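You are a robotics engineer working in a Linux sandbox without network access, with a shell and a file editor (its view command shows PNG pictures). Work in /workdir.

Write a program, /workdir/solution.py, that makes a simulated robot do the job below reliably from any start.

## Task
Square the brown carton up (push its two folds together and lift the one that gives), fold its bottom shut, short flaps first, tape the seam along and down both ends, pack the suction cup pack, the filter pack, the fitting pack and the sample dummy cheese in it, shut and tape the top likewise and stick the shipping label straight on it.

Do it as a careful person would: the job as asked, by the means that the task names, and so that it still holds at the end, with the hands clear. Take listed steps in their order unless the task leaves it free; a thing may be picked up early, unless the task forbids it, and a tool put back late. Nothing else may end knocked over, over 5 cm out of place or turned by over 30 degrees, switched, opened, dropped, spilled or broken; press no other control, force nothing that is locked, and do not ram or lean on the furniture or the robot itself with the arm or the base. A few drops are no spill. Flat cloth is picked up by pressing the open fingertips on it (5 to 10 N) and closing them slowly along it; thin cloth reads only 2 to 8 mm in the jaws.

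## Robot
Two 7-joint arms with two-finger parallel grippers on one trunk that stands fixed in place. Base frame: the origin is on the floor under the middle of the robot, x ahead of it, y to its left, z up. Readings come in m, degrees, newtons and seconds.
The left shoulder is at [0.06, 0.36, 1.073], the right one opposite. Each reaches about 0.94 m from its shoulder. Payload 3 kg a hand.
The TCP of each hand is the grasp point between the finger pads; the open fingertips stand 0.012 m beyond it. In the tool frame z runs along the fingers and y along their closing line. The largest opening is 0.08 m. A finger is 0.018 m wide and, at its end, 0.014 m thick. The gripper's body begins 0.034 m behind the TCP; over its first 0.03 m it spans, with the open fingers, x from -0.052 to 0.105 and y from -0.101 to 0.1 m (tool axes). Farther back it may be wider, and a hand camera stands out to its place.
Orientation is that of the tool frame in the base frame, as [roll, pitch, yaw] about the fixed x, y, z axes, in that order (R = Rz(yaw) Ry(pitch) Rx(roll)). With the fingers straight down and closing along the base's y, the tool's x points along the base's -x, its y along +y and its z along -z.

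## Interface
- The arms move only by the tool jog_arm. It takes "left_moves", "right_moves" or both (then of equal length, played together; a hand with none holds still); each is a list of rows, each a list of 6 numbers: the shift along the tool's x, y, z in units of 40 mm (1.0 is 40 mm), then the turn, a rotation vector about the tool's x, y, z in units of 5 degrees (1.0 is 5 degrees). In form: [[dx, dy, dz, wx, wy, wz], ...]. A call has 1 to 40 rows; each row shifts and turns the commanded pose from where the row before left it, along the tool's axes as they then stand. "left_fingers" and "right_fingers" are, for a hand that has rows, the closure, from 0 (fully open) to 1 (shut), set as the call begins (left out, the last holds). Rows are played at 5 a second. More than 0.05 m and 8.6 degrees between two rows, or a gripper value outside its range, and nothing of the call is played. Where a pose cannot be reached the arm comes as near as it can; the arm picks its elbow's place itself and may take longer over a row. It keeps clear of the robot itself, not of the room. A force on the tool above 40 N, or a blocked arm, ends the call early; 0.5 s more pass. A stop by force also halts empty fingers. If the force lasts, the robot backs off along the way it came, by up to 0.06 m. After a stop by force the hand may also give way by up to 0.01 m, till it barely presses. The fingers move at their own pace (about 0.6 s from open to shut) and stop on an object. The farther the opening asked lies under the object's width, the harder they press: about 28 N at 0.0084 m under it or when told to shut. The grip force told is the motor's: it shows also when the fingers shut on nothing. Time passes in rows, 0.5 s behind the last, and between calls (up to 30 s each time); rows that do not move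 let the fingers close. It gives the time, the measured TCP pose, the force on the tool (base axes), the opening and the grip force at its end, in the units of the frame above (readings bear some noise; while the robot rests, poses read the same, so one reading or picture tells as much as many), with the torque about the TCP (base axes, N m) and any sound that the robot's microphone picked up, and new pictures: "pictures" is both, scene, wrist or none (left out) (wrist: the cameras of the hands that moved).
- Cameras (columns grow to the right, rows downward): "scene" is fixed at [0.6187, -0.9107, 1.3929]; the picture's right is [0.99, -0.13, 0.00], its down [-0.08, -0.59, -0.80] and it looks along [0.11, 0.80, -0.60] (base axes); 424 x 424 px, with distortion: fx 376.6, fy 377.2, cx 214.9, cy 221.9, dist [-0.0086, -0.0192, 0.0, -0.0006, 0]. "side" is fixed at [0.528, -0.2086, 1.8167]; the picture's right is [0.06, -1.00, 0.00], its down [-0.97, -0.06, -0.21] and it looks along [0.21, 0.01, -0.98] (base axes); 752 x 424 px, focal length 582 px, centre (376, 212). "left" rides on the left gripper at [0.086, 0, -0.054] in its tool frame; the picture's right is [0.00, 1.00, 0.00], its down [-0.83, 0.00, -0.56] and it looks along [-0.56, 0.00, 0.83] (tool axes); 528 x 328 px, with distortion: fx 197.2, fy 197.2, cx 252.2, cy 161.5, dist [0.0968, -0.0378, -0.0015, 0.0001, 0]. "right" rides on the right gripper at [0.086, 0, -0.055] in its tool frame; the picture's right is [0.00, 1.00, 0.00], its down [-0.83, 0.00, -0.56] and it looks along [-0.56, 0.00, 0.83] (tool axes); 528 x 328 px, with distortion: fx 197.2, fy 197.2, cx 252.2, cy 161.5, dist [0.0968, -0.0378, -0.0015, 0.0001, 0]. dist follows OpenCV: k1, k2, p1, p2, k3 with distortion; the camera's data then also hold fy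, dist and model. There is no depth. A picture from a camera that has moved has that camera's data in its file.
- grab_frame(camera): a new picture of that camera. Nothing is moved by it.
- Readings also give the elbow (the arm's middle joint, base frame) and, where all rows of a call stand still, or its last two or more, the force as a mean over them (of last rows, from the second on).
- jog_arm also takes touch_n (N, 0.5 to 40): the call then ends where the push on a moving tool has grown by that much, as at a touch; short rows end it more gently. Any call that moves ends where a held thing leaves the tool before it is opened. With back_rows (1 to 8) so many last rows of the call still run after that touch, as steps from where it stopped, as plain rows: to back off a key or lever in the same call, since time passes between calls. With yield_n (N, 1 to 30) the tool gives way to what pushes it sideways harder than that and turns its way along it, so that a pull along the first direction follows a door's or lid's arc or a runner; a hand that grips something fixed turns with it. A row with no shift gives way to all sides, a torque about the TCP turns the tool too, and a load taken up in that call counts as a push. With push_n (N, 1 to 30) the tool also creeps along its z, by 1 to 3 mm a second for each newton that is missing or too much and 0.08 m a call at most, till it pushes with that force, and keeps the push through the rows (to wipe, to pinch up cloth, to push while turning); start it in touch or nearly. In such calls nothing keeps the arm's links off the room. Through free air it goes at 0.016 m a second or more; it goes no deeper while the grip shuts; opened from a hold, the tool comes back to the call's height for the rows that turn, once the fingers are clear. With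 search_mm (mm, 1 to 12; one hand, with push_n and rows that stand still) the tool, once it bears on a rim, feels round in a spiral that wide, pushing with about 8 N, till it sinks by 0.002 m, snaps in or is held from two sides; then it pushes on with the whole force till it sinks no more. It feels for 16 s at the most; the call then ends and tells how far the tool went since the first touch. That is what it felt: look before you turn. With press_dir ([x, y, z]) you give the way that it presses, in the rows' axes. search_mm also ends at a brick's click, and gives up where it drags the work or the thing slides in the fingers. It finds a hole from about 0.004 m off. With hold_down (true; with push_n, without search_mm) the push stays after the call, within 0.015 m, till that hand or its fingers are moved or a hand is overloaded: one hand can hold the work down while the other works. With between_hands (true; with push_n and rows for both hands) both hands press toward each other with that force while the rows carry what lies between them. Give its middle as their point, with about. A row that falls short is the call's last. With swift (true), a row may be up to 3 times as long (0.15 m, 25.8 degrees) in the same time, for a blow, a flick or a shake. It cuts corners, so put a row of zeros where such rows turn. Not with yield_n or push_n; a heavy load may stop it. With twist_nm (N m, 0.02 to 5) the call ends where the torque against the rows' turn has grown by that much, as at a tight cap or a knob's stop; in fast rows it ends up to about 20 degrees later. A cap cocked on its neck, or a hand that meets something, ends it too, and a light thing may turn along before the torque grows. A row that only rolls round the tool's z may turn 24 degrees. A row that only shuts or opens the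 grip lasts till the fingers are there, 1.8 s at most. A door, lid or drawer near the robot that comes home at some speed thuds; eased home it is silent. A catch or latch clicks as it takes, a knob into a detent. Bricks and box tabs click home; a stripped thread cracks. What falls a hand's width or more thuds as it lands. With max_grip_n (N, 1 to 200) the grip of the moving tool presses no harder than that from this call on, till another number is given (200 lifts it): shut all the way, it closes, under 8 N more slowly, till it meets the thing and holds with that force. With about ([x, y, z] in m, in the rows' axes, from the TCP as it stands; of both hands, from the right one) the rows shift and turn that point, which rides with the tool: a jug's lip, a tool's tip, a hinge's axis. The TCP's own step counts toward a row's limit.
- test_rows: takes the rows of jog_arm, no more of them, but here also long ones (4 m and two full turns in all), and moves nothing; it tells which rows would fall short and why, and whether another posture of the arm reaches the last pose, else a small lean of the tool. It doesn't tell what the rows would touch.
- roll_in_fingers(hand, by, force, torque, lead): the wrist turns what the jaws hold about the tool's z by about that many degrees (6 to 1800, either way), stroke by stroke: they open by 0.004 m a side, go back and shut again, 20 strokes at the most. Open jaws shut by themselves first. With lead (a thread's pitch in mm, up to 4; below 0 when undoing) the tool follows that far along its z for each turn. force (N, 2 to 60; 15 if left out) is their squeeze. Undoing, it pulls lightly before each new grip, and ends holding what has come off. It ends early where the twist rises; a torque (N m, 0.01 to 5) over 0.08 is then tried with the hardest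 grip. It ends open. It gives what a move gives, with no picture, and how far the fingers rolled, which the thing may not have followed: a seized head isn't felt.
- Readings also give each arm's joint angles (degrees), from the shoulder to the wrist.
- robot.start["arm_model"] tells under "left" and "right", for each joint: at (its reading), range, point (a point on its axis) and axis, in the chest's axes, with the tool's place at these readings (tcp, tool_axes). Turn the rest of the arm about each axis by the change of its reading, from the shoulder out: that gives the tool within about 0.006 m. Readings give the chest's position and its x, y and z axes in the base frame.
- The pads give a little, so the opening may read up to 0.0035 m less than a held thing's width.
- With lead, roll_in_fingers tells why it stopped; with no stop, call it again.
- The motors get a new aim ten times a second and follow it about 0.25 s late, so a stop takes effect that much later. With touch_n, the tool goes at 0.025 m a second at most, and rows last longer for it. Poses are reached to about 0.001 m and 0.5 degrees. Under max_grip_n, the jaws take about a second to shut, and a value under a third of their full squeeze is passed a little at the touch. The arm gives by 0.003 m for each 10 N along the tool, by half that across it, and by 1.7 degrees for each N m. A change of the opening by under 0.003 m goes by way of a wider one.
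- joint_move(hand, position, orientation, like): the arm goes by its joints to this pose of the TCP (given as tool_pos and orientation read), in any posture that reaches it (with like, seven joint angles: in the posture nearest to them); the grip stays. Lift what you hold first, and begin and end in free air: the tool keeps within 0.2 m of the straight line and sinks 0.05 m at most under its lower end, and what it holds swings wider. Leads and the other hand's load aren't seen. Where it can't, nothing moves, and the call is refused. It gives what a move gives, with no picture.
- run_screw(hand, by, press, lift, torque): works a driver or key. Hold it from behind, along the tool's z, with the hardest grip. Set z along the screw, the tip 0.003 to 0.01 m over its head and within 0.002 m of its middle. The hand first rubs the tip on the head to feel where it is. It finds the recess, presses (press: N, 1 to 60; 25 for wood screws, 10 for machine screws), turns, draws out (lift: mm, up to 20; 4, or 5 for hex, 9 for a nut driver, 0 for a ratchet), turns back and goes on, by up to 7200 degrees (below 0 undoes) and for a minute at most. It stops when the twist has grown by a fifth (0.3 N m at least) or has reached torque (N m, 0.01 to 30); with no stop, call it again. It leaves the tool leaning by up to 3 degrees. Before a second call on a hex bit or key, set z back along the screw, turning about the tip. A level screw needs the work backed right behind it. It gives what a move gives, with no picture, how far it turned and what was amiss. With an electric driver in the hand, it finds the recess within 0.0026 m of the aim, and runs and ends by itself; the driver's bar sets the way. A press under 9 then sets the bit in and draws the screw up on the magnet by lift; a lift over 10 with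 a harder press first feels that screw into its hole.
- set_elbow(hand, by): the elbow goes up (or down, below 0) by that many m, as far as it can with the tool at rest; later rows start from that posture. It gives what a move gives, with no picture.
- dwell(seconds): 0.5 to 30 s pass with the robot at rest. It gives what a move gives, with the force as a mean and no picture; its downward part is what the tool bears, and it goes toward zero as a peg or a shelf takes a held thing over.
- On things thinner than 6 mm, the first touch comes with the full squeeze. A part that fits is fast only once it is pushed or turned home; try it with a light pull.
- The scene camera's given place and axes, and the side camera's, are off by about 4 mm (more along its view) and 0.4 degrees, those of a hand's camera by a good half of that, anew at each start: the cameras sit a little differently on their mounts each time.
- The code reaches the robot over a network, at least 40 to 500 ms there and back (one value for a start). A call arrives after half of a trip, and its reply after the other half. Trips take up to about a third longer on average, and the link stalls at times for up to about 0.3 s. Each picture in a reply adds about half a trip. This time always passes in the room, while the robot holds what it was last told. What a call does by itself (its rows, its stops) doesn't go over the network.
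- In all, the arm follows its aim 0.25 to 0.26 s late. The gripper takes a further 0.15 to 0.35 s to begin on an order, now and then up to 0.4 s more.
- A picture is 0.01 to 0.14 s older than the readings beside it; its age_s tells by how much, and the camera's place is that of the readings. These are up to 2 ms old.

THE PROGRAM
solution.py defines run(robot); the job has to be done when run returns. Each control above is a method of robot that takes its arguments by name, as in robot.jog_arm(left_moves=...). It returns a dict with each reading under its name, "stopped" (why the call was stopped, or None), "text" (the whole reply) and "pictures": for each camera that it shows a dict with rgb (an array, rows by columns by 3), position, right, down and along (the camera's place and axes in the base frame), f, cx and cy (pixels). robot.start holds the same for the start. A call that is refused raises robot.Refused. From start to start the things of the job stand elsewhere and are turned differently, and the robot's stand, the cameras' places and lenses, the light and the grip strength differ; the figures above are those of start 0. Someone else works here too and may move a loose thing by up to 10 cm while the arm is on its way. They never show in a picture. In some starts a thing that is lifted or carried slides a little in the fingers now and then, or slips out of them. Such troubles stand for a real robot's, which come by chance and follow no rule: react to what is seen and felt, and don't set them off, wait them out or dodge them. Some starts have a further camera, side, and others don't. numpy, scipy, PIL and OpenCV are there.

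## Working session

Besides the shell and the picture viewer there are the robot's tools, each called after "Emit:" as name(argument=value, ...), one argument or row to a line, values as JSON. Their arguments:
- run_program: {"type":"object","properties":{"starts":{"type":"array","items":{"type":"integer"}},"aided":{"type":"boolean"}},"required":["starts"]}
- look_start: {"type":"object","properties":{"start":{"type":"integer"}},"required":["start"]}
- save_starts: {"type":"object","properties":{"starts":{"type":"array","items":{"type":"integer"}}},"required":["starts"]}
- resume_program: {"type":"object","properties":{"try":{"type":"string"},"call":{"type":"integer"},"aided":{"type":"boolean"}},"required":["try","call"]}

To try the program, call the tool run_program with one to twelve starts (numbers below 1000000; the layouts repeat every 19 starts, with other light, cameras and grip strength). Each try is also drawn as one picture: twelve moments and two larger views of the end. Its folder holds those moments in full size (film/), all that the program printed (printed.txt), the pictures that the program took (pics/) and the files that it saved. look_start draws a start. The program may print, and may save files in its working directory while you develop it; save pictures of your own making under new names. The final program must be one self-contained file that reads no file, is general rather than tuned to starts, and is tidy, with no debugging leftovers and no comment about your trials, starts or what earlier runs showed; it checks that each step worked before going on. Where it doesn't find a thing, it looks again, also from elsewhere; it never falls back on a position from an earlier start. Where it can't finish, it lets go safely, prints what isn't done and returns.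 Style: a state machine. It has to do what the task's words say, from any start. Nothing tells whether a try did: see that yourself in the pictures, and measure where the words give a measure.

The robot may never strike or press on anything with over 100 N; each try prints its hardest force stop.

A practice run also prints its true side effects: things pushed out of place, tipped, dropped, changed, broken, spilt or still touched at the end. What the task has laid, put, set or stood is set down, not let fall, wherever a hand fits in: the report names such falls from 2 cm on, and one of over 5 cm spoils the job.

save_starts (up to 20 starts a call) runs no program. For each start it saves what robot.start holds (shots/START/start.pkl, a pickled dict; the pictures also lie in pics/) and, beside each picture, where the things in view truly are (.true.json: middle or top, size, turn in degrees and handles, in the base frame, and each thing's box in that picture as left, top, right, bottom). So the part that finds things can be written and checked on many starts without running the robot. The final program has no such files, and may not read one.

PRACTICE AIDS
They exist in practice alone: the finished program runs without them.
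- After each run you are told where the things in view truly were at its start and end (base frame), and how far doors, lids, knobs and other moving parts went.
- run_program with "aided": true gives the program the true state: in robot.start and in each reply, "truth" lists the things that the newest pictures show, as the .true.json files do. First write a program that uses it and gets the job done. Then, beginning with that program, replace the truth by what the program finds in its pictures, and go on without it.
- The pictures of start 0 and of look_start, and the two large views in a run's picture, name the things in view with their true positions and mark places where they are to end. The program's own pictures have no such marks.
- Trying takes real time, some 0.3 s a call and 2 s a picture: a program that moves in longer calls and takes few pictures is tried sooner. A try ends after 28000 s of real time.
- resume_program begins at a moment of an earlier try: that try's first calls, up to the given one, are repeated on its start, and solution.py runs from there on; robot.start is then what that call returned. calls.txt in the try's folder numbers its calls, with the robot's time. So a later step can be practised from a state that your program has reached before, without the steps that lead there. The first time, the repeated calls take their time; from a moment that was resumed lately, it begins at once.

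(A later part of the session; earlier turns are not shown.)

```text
truly, at the end (base frame, m): brown carton middle [0.683, -0.318, 0.864], turned 3.0 degrees; suction cup pack middle [0.588, 0.0, 0.758], turned 112.0 degrees; brown carton inside top [0.678, -0.241, 0.906], turned 3.0 degrees; filter pack middle [0.664, 0.062, 0.76], turned -31.0 degrees; fitting pack middle [0.835, 0.118, 0.754], turned 32.0 degrees; sample dummy cheese middle [0.689, 0.159, 0.758], turned 175.0 degrees; shipping label middle [0.824, -0.052, 0.815], turned -95.0 degrees; brown carton right bottom flap middle [0.748, -0.237, 0.908], turned to 89.9 degrees (shut 90.0, open 0.0); brown carton back bottom flap middle [0.678, -0.203, 0.912], turned to 90.2 degrees (shut 90.0, open 0.0); brown carton front bottom flap middle [0.68, -0.28, 0.912], turned to 90.2 degrees (shut 90.0, open 0.0); brown carton right wall middle [0.786, -0.235, 0.864], turned to 89.0 degrees (shut 90.0, open 0.0); brown carton left bottom flap middle [0.611, -0.246, 0.908], turned to 89.9 degrees (shut 90.0, open 0.0); brown carton back wall middle [0.676, -0.164, 0.864], turned to 91.0 degrees (shut 90.0, open 0.0); brown carton right top flap middle [0.786, -0.235, 0.782], turned to -0.0 degrees (shut 90.0, open 0.0); brown carton left wall middle [0.573, -0.247, 0.864], turned to 89.0 degrees (shut 90.0, open 0.0); brown carton back top flap middle [0.676, -0.166, 0.778], turned to 1.8 degrees (shut 90.0, open 0.0)
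truly, parts that move: brown carton left bottom flap turns from 90 (shut) to 0 (open) degrees: 0 at the start, -4.8 to 109.6 on the way, 89.9 at the end; brown carton front bottom flap turns from 90 (shut) to 0 (open) degrees: 0 at the start, -107.1 to 90.3 on the way, 90.2 at the end; brown carton back bottom flap turns from 90 (shut) to 0 (open) degrees: 0 at the start, -111.5 to 90.3 on the way, 90.2 at the end; brown carton right bottom flap turns from 90 (shut) to 0 (open) degrees: -0 at the start, -1.2 to 107.8 on the way, 89.9 at the end; brown carton left wall turns from 90 (shut) to 0 (open) degrees: 2 at the start, 2 to 135 on the way, 89 at the end; brown carton back wall turns from 90 (shut) to 0 (open) degrees: 178 at the start, 45 to 178 on the way, 91 at the end; brown carton left top flap turns from 90 (shut) to 0 (open) degrees: 0 at the start, 0 to 0 on the way, 0 at the end; brown carton front top flap turns from 90 (shut) to 0 (open) degrees: 0 at the start, -0.3 to 2.3 on the way, 0.9 at the end
clear_room: stopped in row 5 (left hand): the held thing left the tool; the commanded pose is now the measured one
tape_near_half: the held thing left the tool (injected)
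Not done: pack the suction cup pack; pack the filter pack; pack the fitting pack; pack the sample dummy cheese; shut and tape its top; stick the label on

start 102: the program ran to its end; ended at 468 s after 173 calls; force stops 0; side effects: none; picture: runs/057_start102/film.png
truly, at the start (base frame, m): brown carton middle [0.704, -0.207, 0.742], turned -58.0 degrees; suction cup pack middle [0.599, 0.212, 0.758], turned 96.0 degrees; brown carton inside top [0.668, -0.229, 0.818], turned -58.0 degrees; filter pack middle [0.658, -0.037, 0.76], turned 18.0 degrees; fitting pack middle [0.664, 0.085, 0.754], turned -16.0 degrees; sample dummy cheese middle [0.765, 0.033, 0.758], turned 11.0 degrees; shipping label middle [0.894, 0.159, 0.815], turned -115.0 degrees; brown carton left bottom flap middle [0.618, -0.225, 0.748], turned to 0.0 degrees (shut 90.0, open 0.0); brown carton front bottom flap middle [0.631, -0.253, 0.742], turned to 0.0 degrees (shut 90.0, open 0.0); brown carton left wall middle [0.688, -0.181, 0.748], turned to 2.0 degrees (shut 90.0, open 0.0); brown carton back bottom flap middle [0.711, -0.379, 0.751], turned to 0.0 degrees (shut 90.0, open 0.0); brown carton back wall middle [0.784, -0.333, 0.751], turned to 178.0 degrees (shut 90.0, open 0.0); brown carton left top flap middle [0.757, -0.137, 0.748], turned to 0.0 degrees (shut 90.0, open 0.0); brown carton front top flap middle [0.777, -0.16, 0.742], turned to 0.0 degrees (shut 90.0, open 0.0); brown carton back top flap middle [0.857, -0.287, 0.751], turned to 0.0 degrees (shut 90.0, open 0.0); blue tape gun middle [0.761, -0.588, 0.769], turned 0.0 degrees
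truly, at the end (base frame, m): brown carton middle [0.678, -0.282, 0.864], turned 2.0 degrees; suction cup pack middle [0.599, 0.212, 0.758], turned 96.0 degrees; brown carton inside top [0.676, -0.206, 0.906], turned 2.0 degrees; filter pack middle [0.576, 0.012, 0.76], turned -49.0 degrees; fitting pack middle [0.664, 0.085, 0.754], turned -16.0 degrees; sample dummy cheese middle [0.765, 0.033, 0.758], turned 11.0 degrees; shipping label middle [0.894, 0.159, 0.815], turned -115.0 degrees; brown carton back bottom flap middle [0.68, -0.156, 0.939], turned to 46.1 degrees (shut 90.0, open 0.0); brown carton front bottom flap middle [0.677, -0.255, 0.939], turned to 45.8 degrees (shut 90.0, open 0.0); brown carton back wall middle [0.679, -0.129, 0.864], turned to 92.2 degrees (shut 90.0, open 0.0); label feeder middle [0.917, 0.148, 0.777], turned -115.0 degrees; brown carton right bottom flap middle [0.747, -0.202, 0.909], turned to 88.5 degrees (shut 90.0, open 0.0); brown carton left bottom flap middle [0.61, -0.209, 0.909], turned to 88.5 degrees (shut 90.0, open 0.0); brown carton back top flap middle [0.679, -0.13, 0.778], turned to 1.3 degrees (shut 90.0, open 0.0); brown carton front top flap middle [0.678, -0.282, 0.778], turned to 0.3 degrees (shut 90.0, open 0.0)
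truly, parts that move: brown carton left bottom flap turns from 90 (shut) to 0 (open) degrees: 0 at the start, -5.6 to 107.7 on the way, 88.5 at the end; brown carton front bottom flap turns from 90 (shut) to 0 (open) degrees: 0 at the start, -108.3 to 90.3 on the way, 45.8 at the end; brown carton left wall turns from 90 (shut) to 0 (open) degrees: 2 at the start, 2 to 134.6 on the way, 87.8 at the end; brown carton back bottom flap turns from 90 (shut) to 0 (open) degrees: 0 at the start, -107.8 to 90.3 on the way, 46.1 at the end; brown carton back wall turns from 90 (shut) to 0 (open) degrees: 178 at the start, 45.4 to 178 on the way, 92.2 at the end; brown carton left top flap turns from 90 (shut) to 0 (open) degrees: 0 at the start, 0 to 0 on the way, 0 at the end; brown carton front top flap turns from 90 (shut) to 0 (open) degrees: 0 at the start, -0.1 to 2.1 on the way, 0.3 at the end; brown carton back top flap turns from 90 (shut) to 0 (open) degrees: 0 at the start, 0 to 5.1 on the way, 1.3 at the end
aim_gun: the held thing left the tool (injected)
fetch_gun: the tape gun's head is not to be felt
fetch_gun: the tape gun's head is not to be felt
fetch_gun: the tape gun's head is not to be felt
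fetch_gun: the tape gun's head is not to be felt
Not done: shut and tape its bottom; pack the suction cup pack; pack the filter pack; pack the fitting pack; pack the sample dummy cheese; shut and tape its top; stick the label on; put the tape gun back
```

```bash
cd /workdir && grep -B12 -A3 "PRINT fold_short_flaps" runs/057_start91/log.txt | cut -c1-200; for s in 91 96 97 102; do echo "=== $s"; sed -n '/DROP/,$p' runs/057_start$s/log.txt | cut -c1-130 | grep -E 'PRINT|DROP|fallen gun \(|BUG|STATE (fold|take|ret)' | uniq | awk '!/fallen/||NR%2==0' | head -18; done
```

```text
# 65 look right ['see_box', 'look_from']
    truebox [ 0.6925 -0.21    0.9118] yaw 0.0 skew 1.3 | [0.694, -0.287, 0.864] yaw 0.0 tilt 90 bb=0 bt=0 bw=89 fb=0 ft=0 lb=-2 lw=91 rb=-1 rw=91
    box [ 0.6946 -0.2094  0.9118] yaw 0.8 skew 0.4 score 0.57 up 0.03
STATE spread_flaps call 65 t=207 04:54:03
# 66 travel:1257 t=213 L[0.680 -0.152 1.009] F[0.0 0.7 -0.4] w0.0484 g0 q[21 44 22 72 12 48 -61] R[0.679 -0.265 1.009] F[-0.4 0.2 0.4] w0.0475 g0 q[-11 18 14 107 30 59 -106]
# 67 reach_in:1281 t=215 L[0.679 -0.155 0.973] F[0.0 -1.4 -0.8] w0.0484 g0 q[21 46 22 74 12 45 -63] R[0.681 -0.264 0.973] F[-0.3 0.1 0.1] w0.0475 g0 q[-11 21 14 108 31 55 -107]
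# 68 spread_flaps:1627 t=219 L[0.679 -0.076 0.910] F[0.1 0.8 4.9] w0.0484 g0 q[28 47 8 74 -2 57 -54] R[0.682 -0.343 0.910] F[1.3 1.1 5.4] w0.0475 g0 q[-4 24 4 111 5 45 -94]
# 69 spread_flaps:1631 t=221 L[0.679 -0.077 0.985] F[0.4 0.4 0.4] w0.0484 g0 q[28 42 9 70 -2 66 -54] R[0.681 -0.344 0.986] F[0.3 0.4 -0.2] w0.0479 g0 q[-4 18 5 108 5 54 -93]
STATE fold_short_flaps call 69 t=221 04:54:19
# 70 travel:1257 t=225 L[0.663 0.181 1.083] F[0.2 -0.8 0.3] w0.0484 g0 q[20 24 -6 82 6 88 13] R[0.665 -0.600 1.083] F[0.5 0.3 -0.4] w0.0479 g0 q[-10 29 -14 76 1 90 -23]
# 71 travel:1257 t=229 L[0.539 -0.212 0.967] F[0.3 0.0 -0.1] w0.0561 g0 q[64 33 -11 96 -55 38 98]
# 72 travel:1257 t=234 R[0.820 -0.207 1.018] F[-1.1 0.5 -0.7] w0.0557 g0 q[2 52 18 48 -14 82 16] STOP stopped in row 12 (right hand): the arm was blocked (upper arm on the other arm); the commanded po
PRINT fold_short_flaps: stopped in row 12 (right hand): the arm was blocked (upper arm on the other arm); the commanded pose is now the measured one
# 73 open_and_rise:1239 t=236 R[0.820 -0.206 1.018] F[-0.1 0.2 0.3] w0.0756 g0 q[2 52 18 48 -14 82 16]
# 74 open_and_rise:1241 t=238 R[0.803 -0.210 1.068] F[-0.7 -0.5 0.5] w0.0756 g0 q[2 46 19 51 -13 85 16]
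# 75 travel:1257 t=241 R[0.664 -0.602 1.081] F[0.2 0.5 -0.4] w0.0756 g0 q[-27 29 10 75 -9 91 -17]
=== 91
DROP ('aim_gun', 0, 0.35) 10 30
PRINT aim_gun: the held thing left the tool (injected)
STATE return_gun call 116 t=359 04:57:08
    fallen gun (array([ 0.601, -0.312]), -8, -1) ([[0.582, -0.307, 0.772]], -10.0, 90)
    fallen gun (array([ 0.5605, -0.417 ]), -22, 1) ([[0.558, -0.414, 0.769]], -22.0, 0)
STATE fold_right_flap call 146 t=427 04:58:29
STATE take_gun call 154 t=454 04:58:57
STATE fold_right_flap call 165 t=478 04:59:21
STATE take_gun call 173 t=506 04:59:45
    fallen gun (array([ 0.5615, -0.417 ]), -22, 1) ([[0.558, -0.414, 0.769]], -22.0, 0)
STATE fold_right_flap call 184 t=530 05:00:11
STATE take_gun call 192 t=557 05:00:35
STATE fold_right_flap call 203 t=582 05:01:02
STATE take_gun call 211 t=609 05:01:34
    fallen gun (array([ 0.5603, -0.4165]), -22, 1) ([[0.558, -0.414, 0.769]], -22.0, 0)
STATE fold_right_flap call 222 t=634 05:01:58
STATE take_gun call 230 t=662 05:02:21
STATE fold_right_flap call 241 t=686 05:02:44
=== 96
DROP ('aim_gun', 0, 1) 31 31
PRINT aim_gun: the held thing left the tool (injected)
STATE return_gun call 139 t=381 04:57:45
    fallen gun (array([ 0.965, -0.002]), -151, -1) None
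    fallen gun (array([ 0.963, -0.004]), -150, -1) None
    fallen gun (array([ 0.961, -0.006]), -149, -1) None
    fallen gun (array([ 0.961, -0.006]), -149, -1) None
PRINT Not done: shut and tape its bottom; pack the suction cup pack; pack the filter pack; pack the fitting pack; pack the sample 
=== 97
DROP ('tape_far_half', -1, 0.7) 8 12
PRINT tape_far_half: the held thing left the tool (injected)
STATE return_gun call 107 t=285 04:56:06
    fallen gun (array([ 0.9726, -0.1825]), 123, 1) None
    fallen gun (array([ 0.9717, -0.1824]), 125, 1) None
    fallen gun (array([ 0.9716, -0.1819]), 124, 1) None
    fallen gun (array([ 0.9724, -0.1821]), 124, 1) None
PRINT Not done: shut and tape its bottom; pack the suction cup pack; pack the filter pack; pack the fitting pack; pack the sample 
=== 102
DROP ('aim_gun', 0, 0.63) 19 30
PRINT aim_gun: the held thing left the tool (injected)
STATE return_gun call 109 t=316 04:57:00
    fallen gun (array([ 0.855, -0.258]), -99, -1) None
PRINT fetch_gun: the tape gun's head is not to be felt
    fallen gun (array([ 0.855, -0.254]), -100, -1) None
PRINT fetch_gun: the tape gun's head is not to be felt
    fallen gun (array([ 0.857, -0.253]), -99, -1) None
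PRINT fetch_gun: the tape gun's head is not to be felt
    fallen gun (array([ 0.857, -0.254]), -98, -1) None
PRINT fetch_gun: the tape gun's head is not to be felt
PRINT Not done: shut and tape its bottom; pack the suction cup pack; pack the filter pack; pack the fitting pack; pack the sample 
```

```bash
cd /workdir && grep -H "blocked" runs/05[1-7]*/log.txt | grep -v PRINT | cut -c1-230; for d in runs/05[567]_start*; do grep -A3 "STATE fold_short_flaps call" $d/log.txt | grep travel | tail -n +2 | head -2 | sed 's/.*\(L\[[^]]*\]\|R\[[^]]*\]\).*q\(\[[^]]*\]\).*/\1 \2/' | tr '\n' ' '; echo $d; done | cut -c1-140 | sed 's/runs.//' | head -40
```

```text
runs/057_start91/log.txt:# 72 travel:1257 t=234 R[0.820 -0.207 1.018] F[-1.1 0.5 -0.7] w0.0557 g0 q[2 52 18 48 -14 82 16] STOP stopped in row 12 (right hand): the arm was blocked (upper arm on the other arm); the commanded pose is
runs/057_start91/log.txt:# 271 travel_down:1442 t=777 R[0.592 -0.429 0.899] F[0.0 1.1 0.5] w0.0561 g0 q[-21 11 13 137 -19 23 24] STOP stopped in row 9 (right hand): the arm was blocked; the commanded pose is now the measured one
L[0.539 -0.208 0.963] [63 33 -10 97 -57 36 98] R[0.822 -0.210 1.001] [4 52 14 51 -11 79 16] 055_start100
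L[0.522 -0.252 0.967] [65 37 -9 89 -53 41 96] R[0.803 -0.248 1.001] [10 42 -2 66 1 71 8] 055_start101
L[0.537 -0.210 0.965] [52 32 3 96 -64 42 101] R[0.819 -0.210 1.002] [4 50 14 54 -11 78 15] 055_start102
L[0.538 -0.213 0.967] [65 34 -12 95 -54 38 98] R[0.818 -0.203 1.002] [1 52 20 52 -16 79 16] 055_start91
L[0.534 -0.212 0.961] [56 33 -2 96 -62 40 100] R[0.822 -0.208 1.003] [2 52 19 51 -16 79 17] 055_start92
L[0.541 -0.210 0.963] [80 37 -31 97 -40 31 90] R[0.820 -0.205 1.004] [4 51 15 53 -12 78 15] 055_start93
L[0.537 -0.209 0.967] [79 36 -29 98 -42 32 91] R[0.817 -0.205 1.002] [5 49 12 55 -9 77 14] 055_start94
L[0.536 -0.211 0.964] [59 33 -5 96 -60 39 100] R[0.820 -0.208 1.001] [5 50 12 54 -9 77 15] 055_start95
L[0.539 -0.209 0.965] [79 36 -29 98 -43 31 92] R[0.821 -0.210 1.003] [5 50 12 53 -10 77 15] 055_start96
L[0.541 -0.212 0.961] [62 34 -8 95 -57 38 98] R[0.820 -0.211 1.002] [4 50 13 53 -11 77 14] 055_start97
L[0.537 -0.215 0.970] [68 33 -17 96 -53 35 96] R[0.820 -0.212 1.003] [3 50 16 54 -12 77 16] 055_start98
L[0.537 -0.209 0.963] [80 36 -31 98 -42 31 92] R[0.816 -0.209 1.002] [8 48 6 56 -5 76 13] 055_start99
L[0.535 -0.210 0.966] [78 35 -28 98 -43 32 92] R[0.819 -0.210 1.003] [4 50 13 54 -10 77 15] 056_start100
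L[0.524 -0.249 0.967] [59 37 -1 88 -58 44 99] R[0.803 -0.252 1.006] [2 42 9 66 -6 72 10] 056_start101
L[0.539 -0.214 0.962] [70 35 -19 96 -50 36 96] R[0.816 -0.208 1.002] [6 49 10 55 -8 77 14] 056_start102
L[0.540 -0.213 0.965] [67 34 -15 95 -52 37 97] R[0.820 -0.204 1.002] [2 51 18 53 -14 78 16] 056_start91
L[0.539 -0.211 0.964] [55 33 -0 95 -62 41 100] R[0.818 -0.210 1.000] [6 49 9 56 -7 76 14] 056_start92
L[0.541 -0.210 0.964] [81 37 -32 98 -40 30 90] R[0.822 -0.209 1.001] [4 51 15 52 -11 78 15] 056_start93
L[0.538 -0.211 0.968] [67 33 -14 96 -53 36 96] R[0.819 -0.205 1.001] [2 50 17 54 -14 77 16] 056_start94
L[0.539 -0.211 0.962] [68 34 -16 96 -52 35 96] R[0.821 -0.209 1.000] [5 50 13 53 -10 78 15] 056_start95
L[0.537 -0.208 0.967] [78 35 -29 98 -44 31 92] R[0.820 -0.210 1.002] [4 50 13 53 -10 78 15] 056_start96
L[0.542 -0.212 0.960] [62 34 -9 95 -57 38 98] R[0.820 -0.212 1.003] [6 50 9 53 -7 78 13] 056_start97
L[0.544 -0.208 0.966] [74 35 -25 97 -47 32 93] R[0.821 -0.207 1.002] [4 51 14 52 -12 78 16] 056_start98
L[0.537 -0.213 0.966] [78 36 -29 97 -42 32 91] R[0.818 -0.206 1.004] [4 50 14 53 -11 78 15] 056_start99
L[0.537 -0.214 0.964] [79 36 -30 97 -41 31 91] R[0.819 -0.213 1.005] [5 50 11 54 -9 77 14] 057_start100
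L[0.523 -0.247 0.963] [65 37 -9 90 -54 41 97] R[0.803 -0.251 1.004] [13 42 -7 66 4 72 6] 057_start101
L[0.537 -0.212 0.964] [54 33 1 95 -63 41 101] R[0.816 -0.206 1.006] [6 49 10 55 -7 77 14] 057_start102
L[0.539 -0.212 0.967] [64 33 -11 96 -55 38 98] R[0.820 -0.207 1.018] [2 52 18 48 -14 82 16] 057_start91
L[0.537 -0.209 0.965] [56 32 -2 96 -62 40 100] R[0.817 -0.211 1.005] [7 49 8 55 -6 77 14] 057_start92
L[0.541 -0.210 0.963] [78 36 -29 97 -43 31 91] R[0.821 -0.208 1.001] [5 50 12 53 -10 77 15] 057_start93
L[0.539 -0.210 0.966] [64 33 -12 96 -55 37 97] R[0.820 -0.205 1.003] [3 51 17 52 -13 78 16] 057_start94
L[0.538 -0.210 0.966] [61 33 -8 96 -58 38 99] R[0.819 -0.211 1.004] [4 49 12 54 -10 77 14] 057_start95
L[0.538 -0.208 0.964] [79 36 -30 98 -42 30 91] R[0.820 -0.209 1.006] [5 50 11 52 -9 78 15] 057_start96
L[0.538 -0.210 0.961] [61 33 -8 96 -57 38 98] R[0.820 -0.212 1.001] [7 49 7 54 -6 76 13] 057_start97
L[0.541 -0.209 0.964] [69 34 -18 96 -52 35 96] R[0.821 -0.206 1.004] [4 51 14 51 -11 79 16] 057_start98
L[0.539 -0.209 0.962] [79 36 -29 98 -43 31 92] R[0.818 -0.207 1.004] [6 49 9 54 -7 77 13] 057_start99
```

```bash
cd /workdir; ls; wc -l src/*; cat build.py; cat /tmp/ed.py; grep -n "lies_ready" src/*
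```

```text
__pycache__
build.py
camu.py
e0.py
e1.py
exp_square.py
k1.py
kin.py
l.sh
layouts.py
lg.sh
lib0.py
mont.py
pics
runs
shots
solution.py
src
src_bak_0200
src_bak_0300
src_bak_0330
src_bak_0410
src_bak_2330
start0
v
vt.py
    48 src/dev0.py
   113 src/dev1.py
   268 src/p1_arms.py
   130 src/p2_shot.py
   266 src/p3_find.py
    62 src/p4_box.py
   354 src/p5_plan.py
  1067 src/p6_job.py
    23 src/t1.py
  2331 total
import sys,re,base64,glob,argparse
ap=argparse.ArgumentParser(); ap.add_argument('--stop',default=''); ap.add_argument('--resume'); ap.add_argument('--first',default=''); ap.add_argument('--truthbox',action='store_true'); ap.add_argument('--final',action='store_true'); ap.add_argument('--extra')
a=ap.parse_args()
s=''.join(open(f).read() for f in sorted(glob.glob('/workdir/src/p[0-9]_*.py')))
if not a.final:
    job=open('/workdir/src/p6_job.py').read()
    states=sorted(set(re.findall(r'(?:return|else|=) self\.(\w+)(?= if|\n)',job))&set(re.findall(r'def (\w+)\(self\):',job))|{'survey'})
    res=base64.b64encode(open(glob.glob(a.resume)[0],'rb').read()).decode() if a.resume else None
    s+=open('/workdir/src/dev0.py').read()+f"STATES={states!r}\nSTOP={a.stop.split(',')!r}\nFIRST={a.first!r}\nAIDED_BOX={a.truthbox}\nRESUME={res!r}\n"+open('/workdir/src/dev1.py').read()
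    if a.extra: s+=open(a.extra).read()
    if a.resume: print('resume',glob.glob(a.resume)[0])
open('/workdir/solution.py','w').write(s); compile(s,'solution.py','exec'); print(len(s.splitlines()),'lines')
def sub(f,a,b,n=1):
    s=open(f).read(); assert s.count(a)>=1,(f,a); assert n!=1 or s.count(a)==1,(f,a,s.count(a)); open(f,'w').write(s.replace(a,b))
def between(f,a,b,new):
    s=open(f).read(); i=s.index(a); j=s.index(b,i+1) if b else len(s); open(f,'w').write(s[:i]+new+s[j:])
A,S,F,B,P,J,D=['/workdir/src/'+n+'.py' for n in 'p1_arms p2_shot p3_find p4_box p5_plan p6_job dev1'.split()]
src/p6_job.py:247:                return gun if self.lies_ready(gun) else None
src/p6_job.py:250:    def lies_ready(self, gun):
src/p6_job.py:826:        if face > 0 and self.lies_ready(gun):
```

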